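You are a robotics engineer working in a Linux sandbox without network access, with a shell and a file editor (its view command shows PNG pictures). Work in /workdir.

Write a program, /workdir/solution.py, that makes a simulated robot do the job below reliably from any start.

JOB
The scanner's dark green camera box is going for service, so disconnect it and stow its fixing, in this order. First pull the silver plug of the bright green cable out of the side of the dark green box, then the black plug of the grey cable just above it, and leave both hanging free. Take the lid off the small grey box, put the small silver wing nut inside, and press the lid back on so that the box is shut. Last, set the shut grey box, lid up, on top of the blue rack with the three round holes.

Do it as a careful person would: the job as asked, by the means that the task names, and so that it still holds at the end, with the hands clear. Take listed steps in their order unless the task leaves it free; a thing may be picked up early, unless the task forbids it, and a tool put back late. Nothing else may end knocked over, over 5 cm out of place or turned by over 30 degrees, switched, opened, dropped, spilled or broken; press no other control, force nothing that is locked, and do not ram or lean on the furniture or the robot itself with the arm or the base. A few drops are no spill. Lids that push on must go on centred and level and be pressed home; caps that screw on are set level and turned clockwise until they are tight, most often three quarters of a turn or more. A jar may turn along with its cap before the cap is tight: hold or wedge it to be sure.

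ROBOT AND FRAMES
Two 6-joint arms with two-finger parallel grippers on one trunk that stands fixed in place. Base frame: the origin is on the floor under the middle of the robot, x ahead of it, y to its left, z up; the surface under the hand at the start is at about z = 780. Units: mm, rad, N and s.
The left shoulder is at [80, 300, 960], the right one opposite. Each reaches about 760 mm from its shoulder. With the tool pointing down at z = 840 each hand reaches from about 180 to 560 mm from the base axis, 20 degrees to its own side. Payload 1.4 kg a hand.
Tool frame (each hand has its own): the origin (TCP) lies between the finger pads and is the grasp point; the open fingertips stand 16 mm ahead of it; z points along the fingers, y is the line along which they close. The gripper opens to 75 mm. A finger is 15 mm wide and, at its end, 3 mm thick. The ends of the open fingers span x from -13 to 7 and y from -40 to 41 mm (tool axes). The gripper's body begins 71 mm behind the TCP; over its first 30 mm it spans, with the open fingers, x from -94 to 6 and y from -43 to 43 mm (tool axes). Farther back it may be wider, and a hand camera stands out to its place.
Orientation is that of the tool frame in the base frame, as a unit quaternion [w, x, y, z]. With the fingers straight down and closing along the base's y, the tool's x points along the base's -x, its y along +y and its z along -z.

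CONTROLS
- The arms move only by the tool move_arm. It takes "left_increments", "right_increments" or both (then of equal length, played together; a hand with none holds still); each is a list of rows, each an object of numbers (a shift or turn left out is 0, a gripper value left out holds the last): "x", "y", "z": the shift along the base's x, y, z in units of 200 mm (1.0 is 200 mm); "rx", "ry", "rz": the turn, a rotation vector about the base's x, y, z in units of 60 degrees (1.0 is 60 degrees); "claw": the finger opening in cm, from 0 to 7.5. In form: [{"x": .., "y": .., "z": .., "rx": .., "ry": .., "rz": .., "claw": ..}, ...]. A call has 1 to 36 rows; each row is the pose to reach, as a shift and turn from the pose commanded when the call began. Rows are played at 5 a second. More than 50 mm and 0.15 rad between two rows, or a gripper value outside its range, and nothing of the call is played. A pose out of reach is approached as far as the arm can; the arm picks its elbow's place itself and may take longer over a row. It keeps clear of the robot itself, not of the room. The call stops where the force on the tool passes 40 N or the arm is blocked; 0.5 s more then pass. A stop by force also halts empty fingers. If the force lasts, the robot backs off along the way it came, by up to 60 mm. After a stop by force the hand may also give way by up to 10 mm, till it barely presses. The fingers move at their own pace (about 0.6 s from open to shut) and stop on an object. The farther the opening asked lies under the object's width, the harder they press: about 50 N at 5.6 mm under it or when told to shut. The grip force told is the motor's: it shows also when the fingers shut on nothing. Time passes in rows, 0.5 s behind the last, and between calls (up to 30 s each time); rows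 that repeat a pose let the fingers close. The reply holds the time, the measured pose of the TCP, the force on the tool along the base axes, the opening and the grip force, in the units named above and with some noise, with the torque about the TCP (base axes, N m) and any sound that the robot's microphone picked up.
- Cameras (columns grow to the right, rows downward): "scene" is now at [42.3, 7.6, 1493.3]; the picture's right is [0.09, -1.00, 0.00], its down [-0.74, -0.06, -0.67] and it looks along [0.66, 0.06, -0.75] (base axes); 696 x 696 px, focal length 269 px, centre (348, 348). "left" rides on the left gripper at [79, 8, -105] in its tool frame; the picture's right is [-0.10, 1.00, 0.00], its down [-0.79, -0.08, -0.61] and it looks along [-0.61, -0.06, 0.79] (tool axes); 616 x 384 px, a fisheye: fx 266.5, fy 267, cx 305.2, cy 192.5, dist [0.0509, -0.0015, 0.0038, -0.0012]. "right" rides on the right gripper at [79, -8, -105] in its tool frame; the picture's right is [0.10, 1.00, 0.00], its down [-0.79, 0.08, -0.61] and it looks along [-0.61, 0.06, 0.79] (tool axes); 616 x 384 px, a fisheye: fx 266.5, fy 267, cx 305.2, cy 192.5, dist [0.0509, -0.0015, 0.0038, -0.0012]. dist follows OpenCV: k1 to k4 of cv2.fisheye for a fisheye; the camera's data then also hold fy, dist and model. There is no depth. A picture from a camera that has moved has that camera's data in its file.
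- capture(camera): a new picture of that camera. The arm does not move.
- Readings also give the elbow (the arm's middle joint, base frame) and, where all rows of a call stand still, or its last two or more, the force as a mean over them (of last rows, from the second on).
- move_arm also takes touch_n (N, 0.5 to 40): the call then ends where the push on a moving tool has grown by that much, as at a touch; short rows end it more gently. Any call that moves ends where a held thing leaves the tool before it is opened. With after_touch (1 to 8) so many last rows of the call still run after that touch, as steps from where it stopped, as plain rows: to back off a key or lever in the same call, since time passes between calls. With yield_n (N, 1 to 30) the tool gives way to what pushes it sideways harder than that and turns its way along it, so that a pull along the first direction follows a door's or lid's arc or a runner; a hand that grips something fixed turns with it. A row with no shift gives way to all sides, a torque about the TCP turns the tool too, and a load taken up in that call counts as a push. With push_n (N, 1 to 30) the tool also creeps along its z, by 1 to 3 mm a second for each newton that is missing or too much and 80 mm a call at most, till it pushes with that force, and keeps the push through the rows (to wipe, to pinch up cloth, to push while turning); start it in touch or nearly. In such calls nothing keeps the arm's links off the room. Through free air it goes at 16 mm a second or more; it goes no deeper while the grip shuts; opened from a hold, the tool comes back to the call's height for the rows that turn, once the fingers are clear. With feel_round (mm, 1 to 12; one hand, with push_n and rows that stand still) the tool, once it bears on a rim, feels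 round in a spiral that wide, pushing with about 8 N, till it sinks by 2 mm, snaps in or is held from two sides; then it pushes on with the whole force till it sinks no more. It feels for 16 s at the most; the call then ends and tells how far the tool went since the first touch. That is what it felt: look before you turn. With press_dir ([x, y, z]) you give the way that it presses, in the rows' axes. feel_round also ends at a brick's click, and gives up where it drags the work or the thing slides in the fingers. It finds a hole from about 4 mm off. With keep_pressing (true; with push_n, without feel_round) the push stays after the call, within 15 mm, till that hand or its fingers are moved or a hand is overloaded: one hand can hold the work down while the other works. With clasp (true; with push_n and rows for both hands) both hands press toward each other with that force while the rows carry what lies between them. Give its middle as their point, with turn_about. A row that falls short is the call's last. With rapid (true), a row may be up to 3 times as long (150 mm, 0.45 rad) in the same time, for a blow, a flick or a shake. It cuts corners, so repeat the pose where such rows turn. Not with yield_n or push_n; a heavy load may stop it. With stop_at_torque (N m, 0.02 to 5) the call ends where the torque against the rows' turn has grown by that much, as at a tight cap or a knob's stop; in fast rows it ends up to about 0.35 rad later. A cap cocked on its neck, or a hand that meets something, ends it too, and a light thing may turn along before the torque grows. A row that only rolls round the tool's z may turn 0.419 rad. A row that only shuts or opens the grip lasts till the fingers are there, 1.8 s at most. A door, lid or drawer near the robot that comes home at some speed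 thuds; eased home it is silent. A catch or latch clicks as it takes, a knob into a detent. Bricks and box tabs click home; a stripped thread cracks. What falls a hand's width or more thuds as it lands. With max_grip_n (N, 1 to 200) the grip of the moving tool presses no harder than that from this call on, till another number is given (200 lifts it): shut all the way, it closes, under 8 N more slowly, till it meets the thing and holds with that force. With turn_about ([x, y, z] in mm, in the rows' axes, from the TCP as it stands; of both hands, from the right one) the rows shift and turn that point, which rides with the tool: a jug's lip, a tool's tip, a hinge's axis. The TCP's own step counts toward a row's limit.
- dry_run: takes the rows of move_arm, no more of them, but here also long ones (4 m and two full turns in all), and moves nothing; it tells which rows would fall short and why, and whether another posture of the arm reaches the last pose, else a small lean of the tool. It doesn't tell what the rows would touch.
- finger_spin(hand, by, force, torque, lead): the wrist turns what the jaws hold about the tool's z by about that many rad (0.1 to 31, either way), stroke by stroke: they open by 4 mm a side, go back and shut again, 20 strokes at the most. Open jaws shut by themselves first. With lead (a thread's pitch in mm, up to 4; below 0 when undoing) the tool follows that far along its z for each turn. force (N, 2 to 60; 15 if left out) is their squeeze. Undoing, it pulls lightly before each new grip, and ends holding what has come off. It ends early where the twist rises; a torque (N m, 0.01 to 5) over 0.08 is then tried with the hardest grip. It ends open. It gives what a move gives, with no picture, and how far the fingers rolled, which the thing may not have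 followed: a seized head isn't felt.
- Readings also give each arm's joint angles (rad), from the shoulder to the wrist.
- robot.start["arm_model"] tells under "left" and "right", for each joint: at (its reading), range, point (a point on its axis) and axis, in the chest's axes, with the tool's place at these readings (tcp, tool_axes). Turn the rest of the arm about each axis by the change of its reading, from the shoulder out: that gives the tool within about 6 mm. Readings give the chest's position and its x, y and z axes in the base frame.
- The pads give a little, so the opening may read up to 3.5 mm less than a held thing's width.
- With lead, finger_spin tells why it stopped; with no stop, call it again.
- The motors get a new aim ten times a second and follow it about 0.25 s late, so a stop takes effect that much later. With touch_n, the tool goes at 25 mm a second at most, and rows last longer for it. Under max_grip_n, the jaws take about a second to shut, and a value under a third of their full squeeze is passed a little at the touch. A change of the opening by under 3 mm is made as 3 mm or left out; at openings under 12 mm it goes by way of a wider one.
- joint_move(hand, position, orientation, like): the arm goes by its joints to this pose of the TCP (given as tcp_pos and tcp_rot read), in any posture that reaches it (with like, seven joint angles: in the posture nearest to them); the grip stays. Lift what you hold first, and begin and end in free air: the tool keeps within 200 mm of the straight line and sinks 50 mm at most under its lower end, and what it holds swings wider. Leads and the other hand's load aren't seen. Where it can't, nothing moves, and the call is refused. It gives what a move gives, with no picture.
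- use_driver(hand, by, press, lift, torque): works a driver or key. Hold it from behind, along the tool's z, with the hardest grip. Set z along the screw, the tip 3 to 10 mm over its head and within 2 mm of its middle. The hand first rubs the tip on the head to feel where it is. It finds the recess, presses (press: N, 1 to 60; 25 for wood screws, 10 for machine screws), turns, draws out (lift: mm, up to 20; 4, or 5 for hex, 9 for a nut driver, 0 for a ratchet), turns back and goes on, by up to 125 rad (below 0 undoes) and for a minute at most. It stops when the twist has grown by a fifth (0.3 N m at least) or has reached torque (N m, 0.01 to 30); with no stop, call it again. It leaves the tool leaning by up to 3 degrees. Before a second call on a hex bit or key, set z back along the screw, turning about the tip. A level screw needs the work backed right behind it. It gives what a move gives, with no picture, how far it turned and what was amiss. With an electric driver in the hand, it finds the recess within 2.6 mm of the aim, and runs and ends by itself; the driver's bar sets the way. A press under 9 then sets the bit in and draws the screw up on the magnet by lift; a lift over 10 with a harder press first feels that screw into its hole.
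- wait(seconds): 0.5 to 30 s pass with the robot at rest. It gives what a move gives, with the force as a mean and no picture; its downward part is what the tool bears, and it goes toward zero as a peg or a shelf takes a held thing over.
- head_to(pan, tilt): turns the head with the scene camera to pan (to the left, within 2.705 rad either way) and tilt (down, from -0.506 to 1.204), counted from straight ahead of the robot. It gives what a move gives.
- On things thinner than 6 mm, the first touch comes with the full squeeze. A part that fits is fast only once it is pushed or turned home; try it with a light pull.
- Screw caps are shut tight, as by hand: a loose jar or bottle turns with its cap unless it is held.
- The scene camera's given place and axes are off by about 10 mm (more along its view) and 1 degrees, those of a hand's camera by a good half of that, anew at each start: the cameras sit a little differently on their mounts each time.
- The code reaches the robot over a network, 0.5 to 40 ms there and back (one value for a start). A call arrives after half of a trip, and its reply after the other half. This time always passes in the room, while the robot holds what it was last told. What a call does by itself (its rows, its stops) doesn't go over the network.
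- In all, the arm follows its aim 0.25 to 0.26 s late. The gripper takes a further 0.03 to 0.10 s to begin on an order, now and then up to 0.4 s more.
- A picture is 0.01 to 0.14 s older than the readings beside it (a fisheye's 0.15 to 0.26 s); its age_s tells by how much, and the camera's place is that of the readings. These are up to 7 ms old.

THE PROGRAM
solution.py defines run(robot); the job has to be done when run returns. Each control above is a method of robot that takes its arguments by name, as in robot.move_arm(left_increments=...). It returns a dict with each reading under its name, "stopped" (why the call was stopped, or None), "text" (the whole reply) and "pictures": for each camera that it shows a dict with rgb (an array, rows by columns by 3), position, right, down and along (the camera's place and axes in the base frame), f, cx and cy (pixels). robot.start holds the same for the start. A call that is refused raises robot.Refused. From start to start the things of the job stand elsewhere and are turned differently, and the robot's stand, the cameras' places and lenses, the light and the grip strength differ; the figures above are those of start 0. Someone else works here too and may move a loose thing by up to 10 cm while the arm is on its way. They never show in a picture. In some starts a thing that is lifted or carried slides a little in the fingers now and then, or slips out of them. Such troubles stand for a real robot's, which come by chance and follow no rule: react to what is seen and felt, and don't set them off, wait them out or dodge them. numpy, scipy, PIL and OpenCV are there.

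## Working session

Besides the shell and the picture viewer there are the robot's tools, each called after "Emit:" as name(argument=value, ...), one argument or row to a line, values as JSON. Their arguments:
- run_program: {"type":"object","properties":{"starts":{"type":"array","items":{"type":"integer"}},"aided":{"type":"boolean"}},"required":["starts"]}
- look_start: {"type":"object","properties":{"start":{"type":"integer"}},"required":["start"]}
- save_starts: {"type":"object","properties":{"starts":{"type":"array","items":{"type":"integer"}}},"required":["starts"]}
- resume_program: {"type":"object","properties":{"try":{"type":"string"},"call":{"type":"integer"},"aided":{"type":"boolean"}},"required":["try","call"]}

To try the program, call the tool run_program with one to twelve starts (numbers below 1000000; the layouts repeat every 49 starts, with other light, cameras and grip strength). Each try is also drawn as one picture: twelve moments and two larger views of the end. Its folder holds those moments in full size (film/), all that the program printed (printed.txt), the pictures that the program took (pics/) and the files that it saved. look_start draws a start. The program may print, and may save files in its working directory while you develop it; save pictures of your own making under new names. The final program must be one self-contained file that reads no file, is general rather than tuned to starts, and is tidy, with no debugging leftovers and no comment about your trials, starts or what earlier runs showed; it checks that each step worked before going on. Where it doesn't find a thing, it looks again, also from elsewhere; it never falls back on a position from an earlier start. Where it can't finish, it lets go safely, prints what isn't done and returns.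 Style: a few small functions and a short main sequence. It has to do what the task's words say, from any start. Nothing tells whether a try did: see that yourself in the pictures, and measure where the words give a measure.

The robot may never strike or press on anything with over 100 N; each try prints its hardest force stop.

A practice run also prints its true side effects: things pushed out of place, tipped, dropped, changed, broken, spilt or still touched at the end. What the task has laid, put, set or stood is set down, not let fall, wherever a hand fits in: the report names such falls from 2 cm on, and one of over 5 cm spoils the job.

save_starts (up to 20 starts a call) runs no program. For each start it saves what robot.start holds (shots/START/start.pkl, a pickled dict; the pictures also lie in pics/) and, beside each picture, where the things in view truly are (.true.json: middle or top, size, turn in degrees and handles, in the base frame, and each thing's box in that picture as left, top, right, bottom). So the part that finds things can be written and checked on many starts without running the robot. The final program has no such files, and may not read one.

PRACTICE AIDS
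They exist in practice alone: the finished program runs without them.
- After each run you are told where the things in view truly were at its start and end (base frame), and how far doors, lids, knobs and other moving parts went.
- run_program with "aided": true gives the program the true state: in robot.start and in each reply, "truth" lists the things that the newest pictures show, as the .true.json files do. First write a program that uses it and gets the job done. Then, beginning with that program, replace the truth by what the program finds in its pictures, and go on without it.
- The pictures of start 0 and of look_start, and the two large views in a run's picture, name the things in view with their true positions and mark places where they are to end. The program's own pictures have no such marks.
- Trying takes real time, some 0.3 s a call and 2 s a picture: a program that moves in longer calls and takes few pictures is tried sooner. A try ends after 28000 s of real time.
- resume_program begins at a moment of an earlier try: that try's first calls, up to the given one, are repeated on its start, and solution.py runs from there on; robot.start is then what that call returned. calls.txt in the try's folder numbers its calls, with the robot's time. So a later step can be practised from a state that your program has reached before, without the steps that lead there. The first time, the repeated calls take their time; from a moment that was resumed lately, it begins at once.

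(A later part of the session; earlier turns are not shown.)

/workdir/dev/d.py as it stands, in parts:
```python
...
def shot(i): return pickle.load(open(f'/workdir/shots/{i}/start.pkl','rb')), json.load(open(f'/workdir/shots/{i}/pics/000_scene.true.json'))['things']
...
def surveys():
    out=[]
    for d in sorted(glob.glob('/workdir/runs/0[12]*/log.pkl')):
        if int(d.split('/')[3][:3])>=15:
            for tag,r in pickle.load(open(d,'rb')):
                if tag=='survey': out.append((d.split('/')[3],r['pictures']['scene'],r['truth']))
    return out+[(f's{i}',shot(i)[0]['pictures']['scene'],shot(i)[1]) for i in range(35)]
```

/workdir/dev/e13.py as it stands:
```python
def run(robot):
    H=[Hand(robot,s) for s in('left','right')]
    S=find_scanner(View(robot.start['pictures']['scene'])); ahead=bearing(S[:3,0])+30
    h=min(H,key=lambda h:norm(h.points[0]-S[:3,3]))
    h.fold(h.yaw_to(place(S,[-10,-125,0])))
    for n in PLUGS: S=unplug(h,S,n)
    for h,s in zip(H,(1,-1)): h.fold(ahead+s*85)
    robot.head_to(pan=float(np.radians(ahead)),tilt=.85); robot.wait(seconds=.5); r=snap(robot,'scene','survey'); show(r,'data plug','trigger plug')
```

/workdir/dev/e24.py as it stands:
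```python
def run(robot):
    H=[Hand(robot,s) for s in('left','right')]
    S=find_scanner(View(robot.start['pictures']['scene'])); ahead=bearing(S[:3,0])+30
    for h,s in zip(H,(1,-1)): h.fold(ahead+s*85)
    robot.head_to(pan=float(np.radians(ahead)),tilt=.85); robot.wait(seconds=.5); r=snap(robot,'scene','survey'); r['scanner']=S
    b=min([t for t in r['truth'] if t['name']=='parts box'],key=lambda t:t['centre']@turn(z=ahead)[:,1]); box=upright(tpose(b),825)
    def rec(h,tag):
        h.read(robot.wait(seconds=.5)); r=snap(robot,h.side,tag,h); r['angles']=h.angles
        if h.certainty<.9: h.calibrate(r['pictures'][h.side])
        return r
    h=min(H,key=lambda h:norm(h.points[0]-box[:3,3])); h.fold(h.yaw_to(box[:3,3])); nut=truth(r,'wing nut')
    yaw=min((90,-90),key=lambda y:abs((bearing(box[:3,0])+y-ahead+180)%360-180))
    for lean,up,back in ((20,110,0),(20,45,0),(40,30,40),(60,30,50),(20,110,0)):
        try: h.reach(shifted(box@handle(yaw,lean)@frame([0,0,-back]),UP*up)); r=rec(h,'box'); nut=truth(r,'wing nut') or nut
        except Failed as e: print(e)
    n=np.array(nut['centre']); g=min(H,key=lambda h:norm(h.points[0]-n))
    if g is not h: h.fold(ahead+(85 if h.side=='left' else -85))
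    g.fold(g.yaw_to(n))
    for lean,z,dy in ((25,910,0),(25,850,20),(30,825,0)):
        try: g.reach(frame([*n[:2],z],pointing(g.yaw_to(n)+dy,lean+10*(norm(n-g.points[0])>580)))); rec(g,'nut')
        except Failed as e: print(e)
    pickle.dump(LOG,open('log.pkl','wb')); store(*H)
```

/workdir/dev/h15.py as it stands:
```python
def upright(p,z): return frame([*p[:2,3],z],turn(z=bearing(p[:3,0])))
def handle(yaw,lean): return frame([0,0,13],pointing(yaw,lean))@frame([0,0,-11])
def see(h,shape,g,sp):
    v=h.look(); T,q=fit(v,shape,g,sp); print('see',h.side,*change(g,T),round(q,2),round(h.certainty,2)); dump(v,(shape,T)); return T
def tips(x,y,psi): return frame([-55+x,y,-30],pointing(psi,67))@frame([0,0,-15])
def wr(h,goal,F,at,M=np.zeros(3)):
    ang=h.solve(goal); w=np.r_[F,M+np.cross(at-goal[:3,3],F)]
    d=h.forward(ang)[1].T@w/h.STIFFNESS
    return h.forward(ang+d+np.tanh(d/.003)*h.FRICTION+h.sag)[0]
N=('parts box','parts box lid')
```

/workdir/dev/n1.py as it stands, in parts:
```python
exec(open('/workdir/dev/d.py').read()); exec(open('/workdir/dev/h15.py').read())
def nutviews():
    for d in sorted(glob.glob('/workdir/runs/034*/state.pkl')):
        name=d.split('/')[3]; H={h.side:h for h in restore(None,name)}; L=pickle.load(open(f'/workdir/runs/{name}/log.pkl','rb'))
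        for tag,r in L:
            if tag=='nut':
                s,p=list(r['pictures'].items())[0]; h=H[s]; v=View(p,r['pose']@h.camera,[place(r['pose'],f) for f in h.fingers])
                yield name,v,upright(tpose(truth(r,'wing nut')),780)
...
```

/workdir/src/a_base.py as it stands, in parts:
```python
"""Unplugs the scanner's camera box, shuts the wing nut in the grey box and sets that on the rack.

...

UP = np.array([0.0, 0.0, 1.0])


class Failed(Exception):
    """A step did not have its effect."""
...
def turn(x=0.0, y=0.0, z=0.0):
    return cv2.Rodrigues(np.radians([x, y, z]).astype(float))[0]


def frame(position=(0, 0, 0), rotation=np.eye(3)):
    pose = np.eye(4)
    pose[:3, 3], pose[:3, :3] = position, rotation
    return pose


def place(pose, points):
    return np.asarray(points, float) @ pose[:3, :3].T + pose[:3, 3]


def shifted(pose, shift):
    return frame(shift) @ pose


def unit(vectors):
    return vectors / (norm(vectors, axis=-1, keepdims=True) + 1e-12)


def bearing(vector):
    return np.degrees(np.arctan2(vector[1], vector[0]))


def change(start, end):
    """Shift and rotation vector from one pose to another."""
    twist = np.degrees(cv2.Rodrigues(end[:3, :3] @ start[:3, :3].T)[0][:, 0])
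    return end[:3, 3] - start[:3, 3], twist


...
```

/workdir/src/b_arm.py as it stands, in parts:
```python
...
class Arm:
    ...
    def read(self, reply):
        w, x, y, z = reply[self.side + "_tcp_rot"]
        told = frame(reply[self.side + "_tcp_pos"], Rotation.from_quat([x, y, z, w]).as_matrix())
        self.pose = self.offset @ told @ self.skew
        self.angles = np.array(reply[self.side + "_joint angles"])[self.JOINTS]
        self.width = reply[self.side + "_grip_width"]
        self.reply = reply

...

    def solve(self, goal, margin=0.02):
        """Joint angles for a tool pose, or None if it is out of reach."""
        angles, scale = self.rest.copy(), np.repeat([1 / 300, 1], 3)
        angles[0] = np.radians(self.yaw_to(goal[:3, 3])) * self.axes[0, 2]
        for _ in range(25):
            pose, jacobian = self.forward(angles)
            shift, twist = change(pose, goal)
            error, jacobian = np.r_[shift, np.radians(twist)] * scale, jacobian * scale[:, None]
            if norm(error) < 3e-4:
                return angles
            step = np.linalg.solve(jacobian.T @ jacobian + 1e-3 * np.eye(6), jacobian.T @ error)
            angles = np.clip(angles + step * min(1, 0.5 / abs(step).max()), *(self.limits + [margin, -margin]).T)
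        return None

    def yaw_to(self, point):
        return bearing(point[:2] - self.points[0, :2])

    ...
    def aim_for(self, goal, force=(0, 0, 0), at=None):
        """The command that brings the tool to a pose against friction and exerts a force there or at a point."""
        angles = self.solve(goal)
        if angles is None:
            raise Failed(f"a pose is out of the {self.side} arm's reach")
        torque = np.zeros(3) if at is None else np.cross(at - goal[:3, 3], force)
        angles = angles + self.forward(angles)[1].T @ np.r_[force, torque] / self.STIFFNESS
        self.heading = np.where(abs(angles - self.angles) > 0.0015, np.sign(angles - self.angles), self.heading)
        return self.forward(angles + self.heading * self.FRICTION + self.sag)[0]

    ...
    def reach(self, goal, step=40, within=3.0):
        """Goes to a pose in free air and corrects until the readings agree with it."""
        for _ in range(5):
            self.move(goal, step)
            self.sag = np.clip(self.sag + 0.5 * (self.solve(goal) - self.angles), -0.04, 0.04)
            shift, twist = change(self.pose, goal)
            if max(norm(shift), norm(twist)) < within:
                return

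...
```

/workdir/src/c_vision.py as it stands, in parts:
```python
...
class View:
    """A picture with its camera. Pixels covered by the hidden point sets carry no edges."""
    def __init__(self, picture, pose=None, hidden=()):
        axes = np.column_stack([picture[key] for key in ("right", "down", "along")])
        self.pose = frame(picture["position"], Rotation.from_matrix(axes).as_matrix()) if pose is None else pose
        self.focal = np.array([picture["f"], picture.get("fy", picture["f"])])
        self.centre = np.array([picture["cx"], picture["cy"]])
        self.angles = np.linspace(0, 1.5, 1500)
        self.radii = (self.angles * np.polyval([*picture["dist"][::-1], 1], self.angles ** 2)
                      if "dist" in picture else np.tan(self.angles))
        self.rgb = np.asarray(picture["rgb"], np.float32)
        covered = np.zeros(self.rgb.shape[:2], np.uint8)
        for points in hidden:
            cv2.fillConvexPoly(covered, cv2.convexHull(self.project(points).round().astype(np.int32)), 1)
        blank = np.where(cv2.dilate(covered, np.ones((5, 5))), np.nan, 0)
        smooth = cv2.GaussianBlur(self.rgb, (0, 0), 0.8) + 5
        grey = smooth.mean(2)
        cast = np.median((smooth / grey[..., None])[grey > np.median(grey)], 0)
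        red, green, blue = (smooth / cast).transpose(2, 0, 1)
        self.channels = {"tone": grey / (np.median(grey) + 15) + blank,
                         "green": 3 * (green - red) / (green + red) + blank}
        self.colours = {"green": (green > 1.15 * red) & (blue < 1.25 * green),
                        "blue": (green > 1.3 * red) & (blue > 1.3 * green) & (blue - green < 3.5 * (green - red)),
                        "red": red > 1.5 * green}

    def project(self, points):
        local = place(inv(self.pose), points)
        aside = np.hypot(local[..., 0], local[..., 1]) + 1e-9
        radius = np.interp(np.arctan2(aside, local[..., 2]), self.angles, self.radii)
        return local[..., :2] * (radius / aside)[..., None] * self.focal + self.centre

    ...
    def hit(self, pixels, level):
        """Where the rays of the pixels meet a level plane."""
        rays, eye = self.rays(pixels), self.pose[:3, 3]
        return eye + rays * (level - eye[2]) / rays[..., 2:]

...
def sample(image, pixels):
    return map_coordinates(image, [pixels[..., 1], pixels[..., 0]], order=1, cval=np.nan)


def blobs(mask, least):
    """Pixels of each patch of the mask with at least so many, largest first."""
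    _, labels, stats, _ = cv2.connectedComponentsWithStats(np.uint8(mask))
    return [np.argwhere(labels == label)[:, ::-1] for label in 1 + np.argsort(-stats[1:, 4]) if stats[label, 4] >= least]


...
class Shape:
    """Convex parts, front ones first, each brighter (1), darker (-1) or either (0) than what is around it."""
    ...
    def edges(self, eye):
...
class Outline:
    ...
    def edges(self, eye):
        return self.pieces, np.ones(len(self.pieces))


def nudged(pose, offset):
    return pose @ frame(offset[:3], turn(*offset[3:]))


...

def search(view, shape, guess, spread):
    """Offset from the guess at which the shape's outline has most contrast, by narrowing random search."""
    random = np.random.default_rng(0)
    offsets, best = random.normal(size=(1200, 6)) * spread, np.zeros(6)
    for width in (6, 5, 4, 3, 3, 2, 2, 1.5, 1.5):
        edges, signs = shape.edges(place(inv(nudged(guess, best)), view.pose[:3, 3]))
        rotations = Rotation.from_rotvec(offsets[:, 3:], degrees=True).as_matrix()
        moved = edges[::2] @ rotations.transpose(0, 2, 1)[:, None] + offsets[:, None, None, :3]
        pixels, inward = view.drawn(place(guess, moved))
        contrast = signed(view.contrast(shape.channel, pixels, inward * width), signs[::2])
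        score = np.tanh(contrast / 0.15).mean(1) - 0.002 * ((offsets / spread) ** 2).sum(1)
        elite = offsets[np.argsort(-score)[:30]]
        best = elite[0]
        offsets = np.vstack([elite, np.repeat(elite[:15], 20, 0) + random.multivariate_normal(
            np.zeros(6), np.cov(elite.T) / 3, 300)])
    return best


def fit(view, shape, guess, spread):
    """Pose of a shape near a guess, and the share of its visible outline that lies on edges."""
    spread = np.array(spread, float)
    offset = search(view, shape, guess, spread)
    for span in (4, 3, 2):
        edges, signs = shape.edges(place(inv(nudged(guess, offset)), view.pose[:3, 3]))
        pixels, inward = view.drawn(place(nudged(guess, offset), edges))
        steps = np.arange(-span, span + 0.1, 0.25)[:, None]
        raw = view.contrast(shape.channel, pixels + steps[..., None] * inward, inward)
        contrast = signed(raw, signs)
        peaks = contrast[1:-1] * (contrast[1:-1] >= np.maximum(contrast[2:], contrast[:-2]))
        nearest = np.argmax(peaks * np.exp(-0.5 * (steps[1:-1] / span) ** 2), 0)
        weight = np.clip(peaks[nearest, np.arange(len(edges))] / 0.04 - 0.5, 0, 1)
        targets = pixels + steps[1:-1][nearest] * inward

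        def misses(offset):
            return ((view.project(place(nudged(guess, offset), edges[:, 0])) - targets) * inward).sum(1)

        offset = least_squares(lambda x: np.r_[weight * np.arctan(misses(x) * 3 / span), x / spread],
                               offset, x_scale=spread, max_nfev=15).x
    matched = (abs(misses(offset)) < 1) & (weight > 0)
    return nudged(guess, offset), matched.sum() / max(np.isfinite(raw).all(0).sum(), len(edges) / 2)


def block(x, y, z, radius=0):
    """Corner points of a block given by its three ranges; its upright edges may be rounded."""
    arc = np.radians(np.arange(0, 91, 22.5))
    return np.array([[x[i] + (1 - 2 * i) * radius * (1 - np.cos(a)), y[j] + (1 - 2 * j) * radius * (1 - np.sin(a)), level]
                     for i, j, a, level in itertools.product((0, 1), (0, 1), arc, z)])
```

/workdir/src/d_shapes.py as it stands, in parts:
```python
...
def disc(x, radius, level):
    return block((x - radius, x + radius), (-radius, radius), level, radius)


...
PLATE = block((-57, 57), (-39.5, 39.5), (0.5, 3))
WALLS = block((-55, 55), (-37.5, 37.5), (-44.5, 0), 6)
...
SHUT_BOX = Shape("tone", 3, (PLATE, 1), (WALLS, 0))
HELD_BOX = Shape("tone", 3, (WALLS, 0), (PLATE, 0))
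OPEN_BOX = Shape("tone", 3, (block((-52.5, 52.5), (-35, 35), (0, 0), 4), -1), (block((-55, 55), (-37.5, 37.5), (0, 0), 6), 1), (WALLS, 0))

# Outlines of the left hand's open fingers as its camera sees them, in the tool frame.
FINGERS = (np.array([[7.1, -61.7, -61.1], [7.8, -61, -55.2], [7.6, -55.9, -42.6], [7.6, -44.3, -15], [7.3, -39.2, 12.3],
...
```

View /workdir/pics/m1.png

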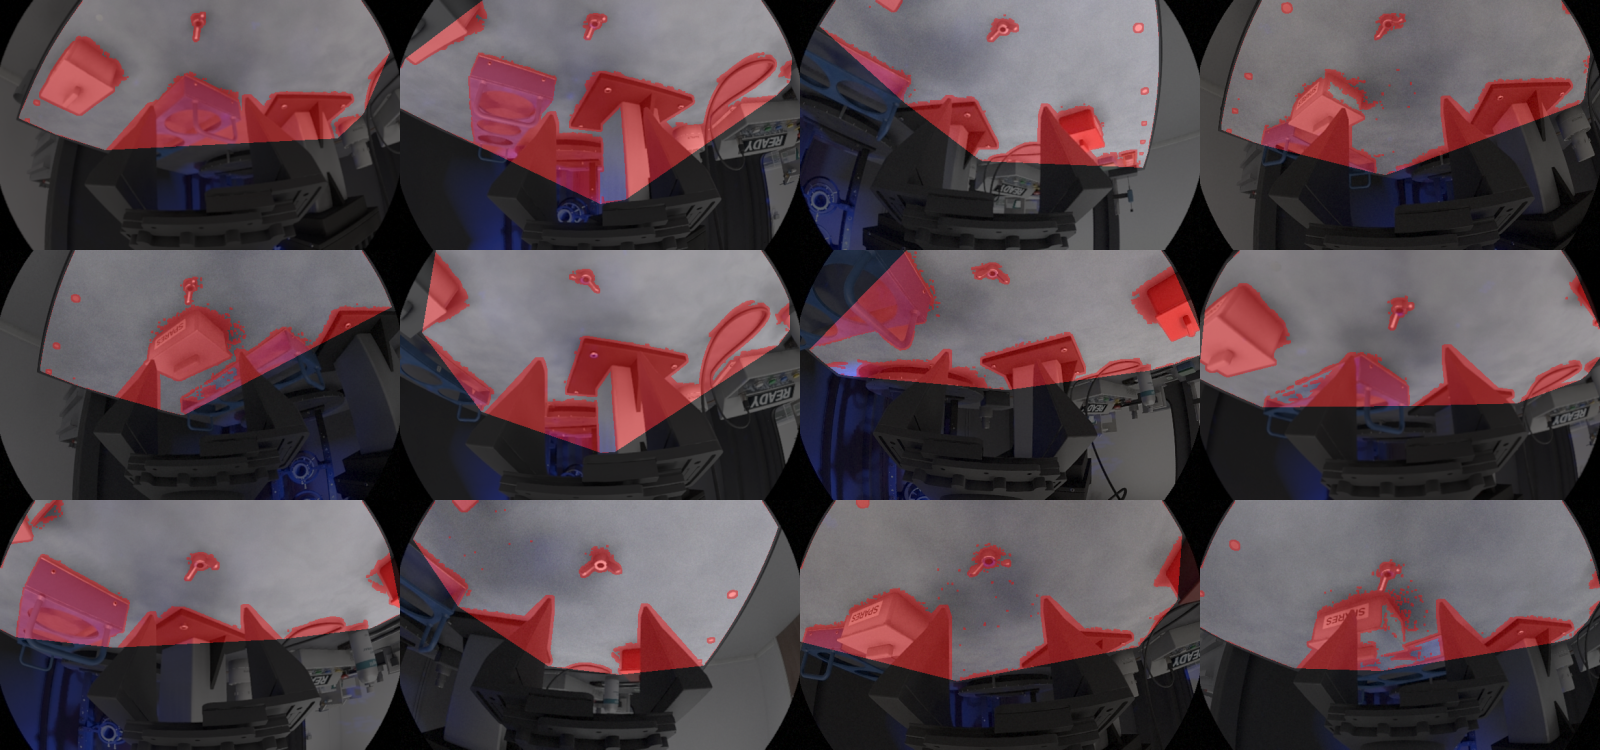

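```bash
cd /workdir; cat >> dev/n1.py <<'E'
def nuts(view,near,span=170,level=780):
    light=np.log(cv2.GaussianBlur(view.rgb.max(2),(0,0),1)+10)+0*view.channels['tone']
    def at(points): return sample(light,view.project(points))
    grid=np.stack(np.meshgrid(*[np.arange(-span,span,1.)+c for c in near[:2]],level+9),-1).reshape(-1,3)
    ring=np.array([turn(z=a)[:,0] for a in range(0,360,45)])
    hole=np.nan_to_num(np.sort([at(grid+5*r)-at(grid+1.5*r) for r in ring],0)[:4].mean(0))
    out=[]
    for _ in range(6):
        k=np.argmax(hole); c=grid[k]; s=hole[k]; hole[norm(grid-c,axis=1)<25]=0
        strips=np.array([[[e*(7+t),y,1.4+.9*t] for t in range(9) for e in(1,-1)] for y in(-2.4,0,2.4)])
        w=[np.nan_to_num(abs(np.array([-.5,1,-.5])@at(c+strips@turn(z=a).T))).mean() for a in range(0,180,4)]
        out.append((s,max(w)-np.median(w),frame([*c[:2],level],turn(z=4*np.argmax(w)))))
    return out
E
cat > /tmp/a.py <<'E'
exec(open('/workdir/dev/n1.py').read())
for name,v,G in nutviews():
    t=time.time(); o=sorted(nuts(v,G[:3,3]),key=lambda o:-o[0]*o[1])
    print(name[4:],*[f"[d{norm(T[:2,3]-G[:2,3]):.0f} h{s:.2f} w{w:.2f} y{(change(G,T)[1][2]+90)%180-90:.0f}]" for s,w,T in o[:3]])
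print(time.time()-t)
E
python3 /tmp/a.py
```

```text
start1 [d203 h1.08 w0.42 y-44] [d8 h0.63 w0.42 y0] [d137 h0.37 w0.27 y-40]
start1 [d158 h1.15 w0.44 y-24] [d173 h1.02 w0.41 y88] [d5 h0.70 w0.44 y0]
start1 [d143 h1.56 w0.51 y72] [d134 h1.26 w0.60 y-44] [d173 h1.63 w0.36 y-68]
start11 [d198 h1.50 w0.45 y-23] [d14 h0.74 w0.35 y1] [d180 h0.40 w0.13 y61]
start11 [d168 h1.59 w0.52 y-67] [d159 h1.14 w0.46 y1] [d10 h0.92 w0.32 y1]
start11 [d133 h1.52 w0.48 y-23] [d143 h1.25 w0.57 y89] [d164 h1.43 w0.41 y-51]
start13 [d4 h1.08 w0.22 y-3] [d173 h0.20 w0.07 y-75] [d118 h0.14 w0.08 y13]
start13 [d157 h1.21 w0.54 y-43] [d168 h1.23 w0.39 y21] [d2 h1.44 w0.20 y5]
start13 [d132 h1.56 w0.58 y-59] [d141 h1.46 w0.60 y1] [d178 h1.71 w0.42 y-35]
start17 [d188 h1.16 w0.46 y-4] [d2 h0.55 w0.30 y0] [d152 h0.43 w0.27 y8]
start17 [d146 h1.49 w0.46 y12] [d167 h0.98 w0.42 y-52] [d3 h1.12 w0.20 y4]
start17 [d134 h1.52 w0.52 y-68] [d123 h1.15 w0.51 y0] [d155 h1.18 w0.41 y-36]
start23 [d9 h0.51 w0.42 y-1] [d148 h0.39 w0.31 y-29] [d186 h0.19 w0.39 y-45]
start23 [d163 h1.45 w0.44 y-25] [d10 h0.81 w0.42 y7] [d220 h0.75 w0.33 y-53]
start23 [d154 h1.34 w0.43 y71] [d178 h1.50 w0.37 y-73] [d145 h1.09 w0.48 y-37]
start31 [d189 h1.05 w0.34 y68] [d1 h0.80 w0.18 y-4] [d173 h0.15 w0.22 y68]
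start31 [d168 h1.48 w0.45 y24] [d147 h1.11 w0.46 y-88] [d1 h1.08 w0.34 y0]
start31 [d120 h1.58 w0.54 y72] [d150 h1.45 w0.51 y52] [d139 h1.26 w0.58 y4]
start8 [d194 h0.95 w0.36 y-11] [d7 h1.08 w0.10 y13] [d104 h0.16 w0.07 y-59]
start8 [d148 h1.44 w0.54 y9] [d155 h1.20 w0.47 y65] [d7 h1.09 w0.10 y-87]
start8 [d132 h1.15 w0.55 y-11] [d129 h1.47 w0.42 y45] [d169 h1.49 w0.39 y13]
0.29856061935424805
```

```bash
cd /workdir; cat >> dev/n1.py <<'E'
def nuts(view,near,span=170,level=780):
    light=np.log(cv2.GaussianBlur(view.rgb,(0,0),1)+10)+0*view.channels['tone'][...,None]
    def at(points,c): return sample(light[...,c],view.project(points))
    grid=np.stack(np.meshgrid(*[np.arange(-span,span,1.)+c for c in near[:2]],level+9),-1).reshape(-1,3)
    grid=grid[unit(view.pose[:3,3]-grid)[:,2]>.4]
    ring=np.array([turn(z=a)[:,0] for a in range(0,360,45)])
    hole=np.sort(np.nan_to_num([at(grid+5*r,2)-at(grid+1.5*r,2) for r in ring]),0)[:3].mean(0)
    out=[]
    for _ in range(6):
        k=np.argmax(hole); c=grid[k]; s=hole[k]; hole[norm(grid-c,axis=1)<25]=0
        strips=np.array([[[e*(8+t),y,2.3+.9*t] for t in range(9) for e in(1,-1)] for y in(-2.4,0,2.4)])
        w=[np.nan_to_num(abs(np.array([-.5,1,-.5])@at(c+strips@turn(z=a).T,1))).mean() for a in range(0,180,4)]
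        out.append((s,max(w)-np.median(w),frame([*c[:2],level],turn(z=4*np.argmax(w)))))
    return out
E
python3 /tmp/a.py
```

```text
start1 [d8 h0.62 w0.45 y0] [d146 h0.11 w0.42 y-44] [d189 h0.11 w0.35 y-44]
start1 [d5 h0.64 w0.47 y0] [d141 h0.08 w0.14 y-12] [d99 h0.13 w0.03 y24]
start1 [d6 h0.89 w0.57 y4] [d143 h0.12 w0.50 y-48] [d113 h0.10 w0.39 y-44]
start11 [d14 h0.69 w0.38 y-3] [d79 h0.15 w0.14 y29] [d112 h0.20 w0.10 y41]
start11 [d10 h0.86 w0.33 y1] [d157 h0.16 w0.19 y65] [d144 h0.14 w0.15 y-15]
start11 [d14 h0.58 w0.44 y5] [d164 h0.16 w0.23 y-23] [d136 h0.17 w0.18 y-27]
start13 [d4 h1.05 w0.27 y-3] [d173 h0.14 w0.07 y-75] [d186 h0.06 w0.02 y69]
start13 [d2 h1.39 w0.23 y5] [d178 h0.06 w0.40 y-55] [d177 h0.12 w0.13 y77]
start13 [d4 h1.31 w0.31 y5] [d135 h0.10 w0.63 y-47] [d155 h0.07 w0.60 y-19]
start17 [d2 h0.55 w0.36 y0] [d186 h0.12 w0.45 y4] [d161 h0.13 w0.39 y4]
start17 [d3 h1.12 w0.19 y8] [d151 h0.09 w0.52 y0] [d181 h0.08 w0.40 y-4]
start17 [d3 h0.87 w0.11 y8] [d151 h0.13 w0.59 y12] [d168 h0.16 w0.41 y-16]
start23 [d10 h0.48 w0.41 y-1] [d163 h0.13 w0.42 y-29] [d181 h0.13 w0.40 y-45]
start23 [d9 h0.75 w0.41 y3] [d175 h0.07 w0.37 y-57] [d142 h0.33 w0.06 y31]
start23 [d13 h0.58 w0.54 y3] [d141 h0.11 w0.66 y-25] [d152 h0.13 w0.48 y-49]
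start31 [d1 h0.79 w0.21 y-4] [d173 h0.13 w0.24 y68] [d146 h0.11 w0.10 y-60]
start31 [d1 h1.05 w0.39 y0] [d151 h0.14 w0.13 y-44] [d134 h0.10 w0.10 y-44]
start31 [d1 h0.86 w0.25 y0] [d163 h0.09 w0.30 y68] [d154 h0.02 w0.53 y0]
start8 [d7 h1.06 w0.12 y13] [d201 h0.10 w0.12 y-23] [d99 h0.08 w0.13 y-67]
start8 [d7 h1.05 w0.13 y-3] [d181 h0.06 w0.32 y49] [d100 h0.09 w0.08 y-67]
start8 [d128 h0.66 w0.43 y49] [d8 h0.99 w0.20 y-87] [d134 h0.06 w1.09 y-7]
0.12201952934265137
```

```bash
cd /workdir; cp -r src dev/src_v1; python3 - <<'E'
import re
def sub(f,a,b):
    s=open(f).read(); assert a in s,(f,a); open(f,'w').write(s.replace(a,b))
sub('src/a_base.py','UP = np.array([0.0, 0.0, 1.0])\n','UP = np.array([0.0, 0.0, 1.0])\nTABLE = 780.0\n')
sub('src/a_base.py','def change(start, end):','''def upright(pose, level):
    return frame([*pose[:2, 3], level], turn(z=bearing(pose[:3, 0])))


def change(start, end):''')
s=open('src/c_vision.py').read()
i=s.index('def block(')
blk=s[i:]; open('src/c_vision.py','w').write(s[:i])
open('src/a_base.py','a').write(blk+'''def lattice(*ranges, step=12):
    """Points that fill a block."""
    return np.array(list(itertools.product(*(np.linspace(a, b, int(np.ceil((b - a) / step)) + 1) for a, b in ranges))))


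''')
sub('src/c_vision.py','def search(view, shape, guess, spread):','def search(view, shape, guess, spread, random):')
sub('src/c_vision.py','    random = np.random.default_rng(0)\n','')
sub('src/c_vision.py','''def fit(view, shape, guess, spread):
    """Pose of a shape near a guess, and the share of its visible outline that lies on edges."""
    spread = np.array(spread, float)
    offset = search(view, shape, guess, spread)
''','''def refine(view, shape, guess, spread, offset):
    """Draws a shape's outline onto the edges next to it."""
''')
open('src/c_vision.py','a').write('''def fit(view, shape, guess, spread):
    """Pose of a shape near a guess, and the share of its visible outline that lies on edges."""
    spread, random, fits = np.array(spread, float), np.random.default_rng(0), []
    while len(fits) < 4 and not any(quality > 0.8 for _, quality in fits):
        fits.append(refine(view, shape, guess, spread, search(view, shape, guess, spread, random)))
    return best(fits)


def best(fits):
    return max(fits, key=lambda found: found[1], default=(None, 0.0))


''')
sub('src/c_vision.py','offsets, best = random','offsets, leader = random')
sub('src/c_vision.py','nudged(guess, best))','nudged(guess, leader))')
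sub('src/c_vision.py','        best = elite[0]','        leader = elite[0]')
sub('src/c_vision.py','    return best\n','    return leader\n')
sub('src/b_arm.py','''    def solve(self, goal, margin=0.02):
        """Joint angles for a tool pose, or None if it is out of reach."""''','''    def solve(self, goal, slack=1.0):
        """Joint angles for a tool pose, or None if it is out of reach by more than the slack."""''')
sub('src/b_arm.py','''(self.limits + [margin, -margin]).T)
        return None
''','''(self.limits + [0.02, -0.02]).T)
        return angles if 300 * norm(error) < slack else None

    def outward(self, pose):
        return turn(z=self.yaw_to(pose[:3, 3]))[:, 0]

    def drawn_in(self, pose):
        """The pose, moved toward or away from the shoulder as far as the arm's reach demands."""
        for distance in sorted(range(-300, 150, 15), key=abs):
            if self.solve(shifted(pose, self.outward(pose) * distance)) is not None:
                return shifted(pose, self.outward(pose) * distance)
        raise Failed(f"a pose is out of the {self.side} arm's reach")
''')
sub('src/b_arm.py','''        angles = self.solve(goal)
        if''','''        angles = self.solve(goal, 12)
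        if''')
sub('src/b_arm.py','(self.solve(goal) - self.angles)','(self.solve(goal, 12) - self.angles)')
sub('src/d_shapes.py','HELD_BOX = Shape("tone", 3, (WALLS, 0), (PLATE, 0))\n','')
sub('src/d_shapes.py','# Outlines of the left','''RIM = TABLE + 45

# The rack's frame sits in the middle of its top plate; the webs between the holes can bear the box.
RACK = Shape("green", 6, *((disc(x, 54, (0, 0)), -1) for x in (-122, 0, 122)), (block((-190, 190), (-66, 66), (-2, 0)), 1))
RACK_TOP, WEBS = TABLE + 43, (-61, 61)

# The room that each thing takes up.
BULK = {"box": np.vstack([lattice((-57, 57), (-40, 40), (-45, 3)), lattice((-25, 25), (-6, 6), (20, 20))]),
        "open box": np.array([point for point in lattice((-53, 53), (-36, 36), (-45, 0), step=5) if abs(point[:2] / [53, 36]).max() == 1]),
        "lid": np.vstack([lattice((-57, 57), (-40, 40), (3, 3)), lattice((-25, 25), (-6, 6), (20, 20))]),
        "nut": lattice((-19, 19), (-6, 6), (0, 19)),
        "rack": np.vstack([lattice((-190, 190), (-66, 66), (-43, 0)), *(lattice((x, x + 8), (-45, 45), (0, 57)) for x in (-190, 182))])}

# Outlines of the left''')
E
cat > src/f_table.py <<'E'
# ---------------------------------------------------------------- the table

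class Surface:
    """The table in a view: where it is bare, its outline, and each pixel's tone against the table's."""

    def __init__(self, view, seeds):
        tone = np.log(np.nan_to_num(view.channels["tone"], nan=1e-3)).astype(np.float32)
        even = cv2.morphologyEx(tone, cv2.MORPH_GRADIENT, np.ones((3, 3))) < 0.1
        even &= ~view.colours["blue"] & ~view.colours["red"] & np.isfinite(view.channels["tone"])
        labels = cv2.connectedComponents(cv2.erode(np.uint8(even), np.ones((3, 3))), connectivity=4)[1]
        votes = np.bincount(map_coordinates(labels, view.project(seeds).T[::-1], order=0), minlength=2)
        self.view, self.bare = view, labels == 1 + np.argmax(votes[1:])
        self.whole = filled(self.bare.shape, [np.argwhere(self.bare)[:, ::-1]])
        self.tone = tone - cv2.blur(tone * self.bare, (91, 91)) / (cv2.blur(np.float32(self.bare), (91, 91)) + 1e-6)

    def locate(self, shape, level):
        """Pose of the rack, the box or the lid standing at its level, or None."""
        mask = self.view.colours["blue"] if shape is RACK else self.whole & (self.tone > 0.22) & ~self.view.colours["red"]
        length, fits = np.ptp(shape.parts[-1][0][:, 0]), []
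        for patch in blobs(cv2.morphologyEx(np.uint8(mask), cv2.MORPH_CLOSE, np.ones((3, 3))), 100):
            guess, size = footprint(self.view.hit(patch, level))
            if 0.5 * length < size < 2.5 * length:
                fits += [fit(self.view, shape, nudged(guess, [0, 0, 0, 0, 0, angle]), (size / 10, size / 10, 1, 0.5, 0.5, 10))
                         for angle in ((0,) if shape is RACK else (0, 90))]
        pose, quality = best(fits)
        return upright(pose, level) if quality > 0.55 else None

    def specks(self):
        """Poses of the patches that are as small as the nut and have dark in them, darkest first."""
        patches = sorted(blobs(self.whole & ~self.bare, 20), key=lambda patch: sample(self.tone, patch).min())
        prints = [footprint(self.view.hit(patch, TABLE + 8)) for patch in patches if sample(self.tone, patch).min() < -0.15]
        return [upright(pose, TABLE) for pose, size in prints if 20 < size < 80]


def footprint(points):
    """Pose and length of the least rectangle round level points."""
    middle, sides, angle = cv2.minAreaRect(np.float32(points[:, :2]))
    return frame([*middle, points[0, 2]], turn(z=angle + 90 * (sides[1] > sides[0]))), max(sides)


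E
python3 - <<'E'
def sub(f,a,b):
    s=open(f).read(); assert a in s,(f,a); open(f,'w').write(s.replace(a,b))
sub('/workdir/src/c_vision.py','''        covered = np.zeros(self.rgb.shape[:2], np.uint8)
        for points in hidden:
            cv2.fillConvexPoly(covered, cv2.convexHull(self.project(points).round().astype(np.int32)), 1)
        blank = np.where(cv2.dilate(covered, np.ones((5, 5))), np.nan, 0)
''','''        blank = np.where(filled(self.rgb.shape[:2], map(self.project, hidden), 2), np.nan, 0)
''')
sub('/workdir/src/c_vision.py','def blobs(','''def filled(size, pixel_sets, margin=0):
    """Mask of the convex hulls of some sets of pixels."""
    mask = np.zeros(size, np.uint8)
    for pixels in pixel_sets:
        cv2.fillConvexPoly(mask, cv2.convexHull(np.round(pixels).astype(np.int32)), 1)
    return cv2.dilate(mask, np.ones((2 * margin + 1,) * 2)) > 0


def blobs(''')
E
cat > /tmp/a.py <<'E'
exec(open('/workdir/dev/d.py').read())
ims=[]
for name,p,th in surveys():
    if name[0]=='s' and int(name[1:])%3: continue
    v=View(p); pl=[t for t in th if t['name']=='parts box'][0]; ahead=pl['yaw']+90
    b=min([t for t in th if t['name']=='parts box'],key=lambda t:t['centre']@turn(z=ahead)[:,1]); rk=[t for t in th if 'rack' in t['name']][0]; nu=[t for t in th if t['name']=='wing nut']
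    st=int(re.sub('.*[ts]','',name)) if (re:=__import__('re')) else 0
    plug=[t for t in shot(st)[1] if t['name']=='data plug'][0]
    W=frame([*plug['centre'][:2],TABLE],turn(z=ahead)); t0=time.time()
    S=Surface(v,place(W,lattice((-280,-100),(-350,0),(0,0),step=25))); B=S.locate(SHUT_BOX,RIM); R=S.locate(RACK,RACK_TOP)
    e=lambda T,t: 'None' if T is None else f"{T[:2,3]-t['centre'][:2]} {(bearing(T[:3,0])-t['yaw']+90)%180-90:.0f}"
    sp=[]
    for patch in blobs(S.whole&~S.bare,12):
        T,size=footprint(v.hit(patch,788)); tt=sample(S.tone,patch)
        if size<90 and tt.min()<-.08: sp.append(f"[{'NUT ' if nu and norm(T[:2,3]-nu[0]['centre'][:2])<40 else place(inv(W),T[:3,3])[:2].round()}{size:.0f} {tt.min():.2f} {tt.max():.2f}]")
    print(name,e(B,b),e(R,rk),f'{time.time()-t0:.1f}s',len(nu),*sp)
E
python3 /tmp/a.py
```

```text
015_start0 [  7.  -12.3] -1 [  3.1 -17. ] -1 5.9s 1 [NUT 51 -0.31 0.37] [[-311. -599.]74 -0.11 -0.01] [[-261.  691.]25 -0.09 0.09] [[-234.  -39.]18 -0.22 -0.06] [[-138. -365.]11 -0.10 0.02] [[ -54. -327.]10 -0.09 0.03]
015_start4 [ 7.4 -4.9] 1 [ 7.4 -2.2] 0 5.6s 1 [NUT 53 -0.25 0.37]
017_start16 [-2.7 -3.9] -1 [-9.7 -8.1] -1 6.6s 0 [[-18. 329.]15 -0.29 -0.16]
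020_start13 [-13.1  -2.1] -0 [-15.5   0.8] 1 8.0s 1 [NUT 48 -0.40 0.43] [[-296. -633.]23 -0.14 0.05] [[-277. -593.]27 -0.15 -0.01]
020_start27 [ -8.2 -14.7] -0 [-11.1 -14.1] 0 8.2s 1 [NUT 47 -0.47 0.46] [[-299. -635.]18 -0.10 0.08] [[-283. -220.]9 -0.24 -0.10] [[ -65. -514.]13 -0.13 -0.00] [[-278.   54.]11 -0.14 -0.04] [[ -50. -171.]10 -0.09 0.04]
020_start29 [16.8 13.6] 0 [15.5 11. ] -0 3.2s 1 [NUT 64 -0.42 0.45] [[-270. -476.]19 -0.18 0.03] [[-271. -328.]18 -0.11 0.08] [[-279.  -99.]17 -0.16 -0.03] [[ 116. -420.]15 -0.12 0.03] [[-256.  -75.]19 -0.18 -0.03] [[-203. -257.]10 -0.15 -0.05] [[-130. -527.]9 -0.15 -0.04]
020_start3 [ 6.1 -4.7] 1 [12.9 -5.6] 0 4.0s 1 [NUT 49 -0.47 0.13] [[259. 171.]76 -0.46 -0.06] [[-281. -485.]19 -0.15 0.04] [[-250. -208.]10 -0.19 -0.08] [[-305.  145.]11 -0.22 -0.07] [[ -50. -266.]14 -0.19 -0.08]
s0 [  7.5 -11.7] -1 [  2.9 -17. ] -1 2.9s 1 [NUT 49 -0.31 0.25] [[-276.  -40.]27 -0.27 0.16] [[-412.  153.]43 -0.08 0.12] [[-139. -369.]27 -0.19 -0.04] [[-29. 229.]20 -0.29 -0.12] [[-73. -57.]19 -0.22 -0.10] [[-173. -368.]15 -0.19 -0.04] [[-87. -17.]14 -0.25 -0.12] [[-384.  174.]13 -0.10 0.01] [[-257. -415.]10 -0.13 -0.03]
s3 [ 4.  -4.4] 1 [10.  -5.1] 1 2.3s 1 [NUT 48 -0.38 0.11] [[261. 176.]72 -0.44 -0.08] [[-101.  454.]67 -0.17 0.01]
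s6 [4.6 7.1] -0 [0.5 6.2] -0 7.6s 1 [[-284.  -20.]23 -0.22 0.23] [[-288. -464.]19 -0.21 -0.02] [[-245. -189.]11 -0.18 -0.01] [[-156. -561.]14 -0.15 -0.00] [[407.   9.]24 -0.09 0.01]
s9 [ 0.3 -4.7] -0 [ 1.1 -4.8] 0 7.5s 1 [NUT 39 -0.41 0.32] [[-290. -624.]21 -0.15 0.21] [[-289. -472.]12 -0.13 0.02] [[-100. -600.]18 -0.12 0.05] [[ 80. 360.]15 -0.09 0.04] [[ 205. -223.]12 -0.14 0.01] [[-160.  210.]10 -0.22 -0.09] [[-163. -241.]6 -0.20 -0.08]
s12 [  4.1 -13. ] 0 [  1.7 -16.3] -0 7.4s 1 [[-239. -657.]46 -0.69 -0.05] [[-182. -333.]12 -0.25 -0.07] [[-148. -489.]12 -0.09 0.05] [[-180. -598.]12 -0.17 -0.05] [[-236.  -20.]8 -0.29 -0.15] [[-285. -635.]8 -0.11 0.00] [[ 113. -292.]10 -0.10 0.02] [[-187.  -47.]8 -0.27 -0.15] [[-185. -610.]9 -0.18 -0.07] [[  15. -327.]10 -0.14 -0.03]
s15 [14.1 -2.1] -1 [17.1 -3.4] -1 1.3s 1 [NUT 41 -0.55 0.45] [[284. 175.]49 -0.24 -0.06]
s18 [-10.5   5.1] 1 [-16.6  10.3] 0 6.8s 1 [NUT 45 -0.25 0.46] [[-305.  -27.]26 -0.10 0.38] [[-299. -474.]12 -0.08 0.03] [[-257. -444.]9 -0.21 -0.10]
s21 [-6.9 -5.4] 0 [-10.1  -3.9] 1 11.6s 1 [NUT 44 -0.41 0.45] [[-250. -455.]15 -0.28 -0.12] [[-297. -484.]11 -0.08 0.04] [[-249. -481.]7 -0.23 -0.11] [[   2. -261.]8 -0.24 -0.11] [[-270.   31.]8 -0.14 -0.03]
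s24 [-0.4 10. ] 0 [-11.7  19.7] 1 10.7s 1 [NUT 45 -0.50 0.41] [[-385.  259.]56 -0.14 0.04] [[-286.  -22.]19 -0.13 0.14] [[-287. -453.]17 -0.19 0.02] [[-424. -179.]8 -0.10 0.03] [[-241. -232.]10 -0.21 -0.04] [[-442. -345.]8 -0.10 0.06] [[-182. -563.]11 -0.16 -0.01] [[-243. -183.]11 -0.24 -0.13] [[ 228. -110.]15 -0.10 0.02] [[-242. -167.]9 -0.25 -0.15] [[-438. -276.]7 -0.09 0.02] [[-449. -247.]5 -0.14 -0.02] [[-442. -252.]5 -0.11 0.03] [[-252.  261.]9 -0.23 -0.13] [[-442. -301.]5 -0.11 0.00]
s27 [ -8.4 -14.6] -0 [-11.7 -14.1] 0 6.2s 1 [NUT 46 -0.44 0.51] [[-31. 327.]74 -0.43 0.03] [NUT 19 -0.11 0.20] [[-298. -636.]18 -0.10 0.07] [[-185. -657.]43 -0.65 -0.02] [[-417. -293.]18 -0.15 0.05] [[-393. -205.]10 -0.10 0.05] [[-396. -236.]9 -0.11 0.05] [[-413. -317.]10 -0.15 0.01] [[-106. -517.]18 -0.16 -0.02] [[-237. -214.]10 -0.18 -0.00] [[-423. -314.]8 -0.14 0.00] [[277. -47.]27 -0.11 0.01] [[-301.   66.]10 -0.36 -0.21] [[-297.   42.]10 -0.18 -0.07] [[-414. -209.]6 -0.13 -0.03] [[-412.  -99.]8 -0.10 0.01] [[-414. -113.]7 -0.12 -0.00] [[-419. -156.]8 -0.15 -0.04] [[-421. -122.]5 -0.14 -0.01]
s30 [14.3  7.2] 1 [15.6  9.1] 0 3.4s 1 [[-163. -523.]76 -0.41 0.04] [NUT 46 -0.16 0.44] [[-248.  271.]15 -0.24 -0.09] [[-302.   30.]33 -0.12 -0.05]
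s33 [-8.9  5.3] -0 [-13.9   8.3] 0 8.8s 1 [NUT 64 -0.59 0.39] [[-283. -632.]53 -0.81 0.00] [[-299. -465.]19 -0.16 0.09] [[-177.   -3.]16 -0.18 0.04] [[-243. -533.]18 -0.26 -0.14] [[-147. -391.]11 -0.26 -0.11] [[-260. -226.]7 -0.16 -0.04] [[ -64. -322.]11 -0.19 -0.08]
```

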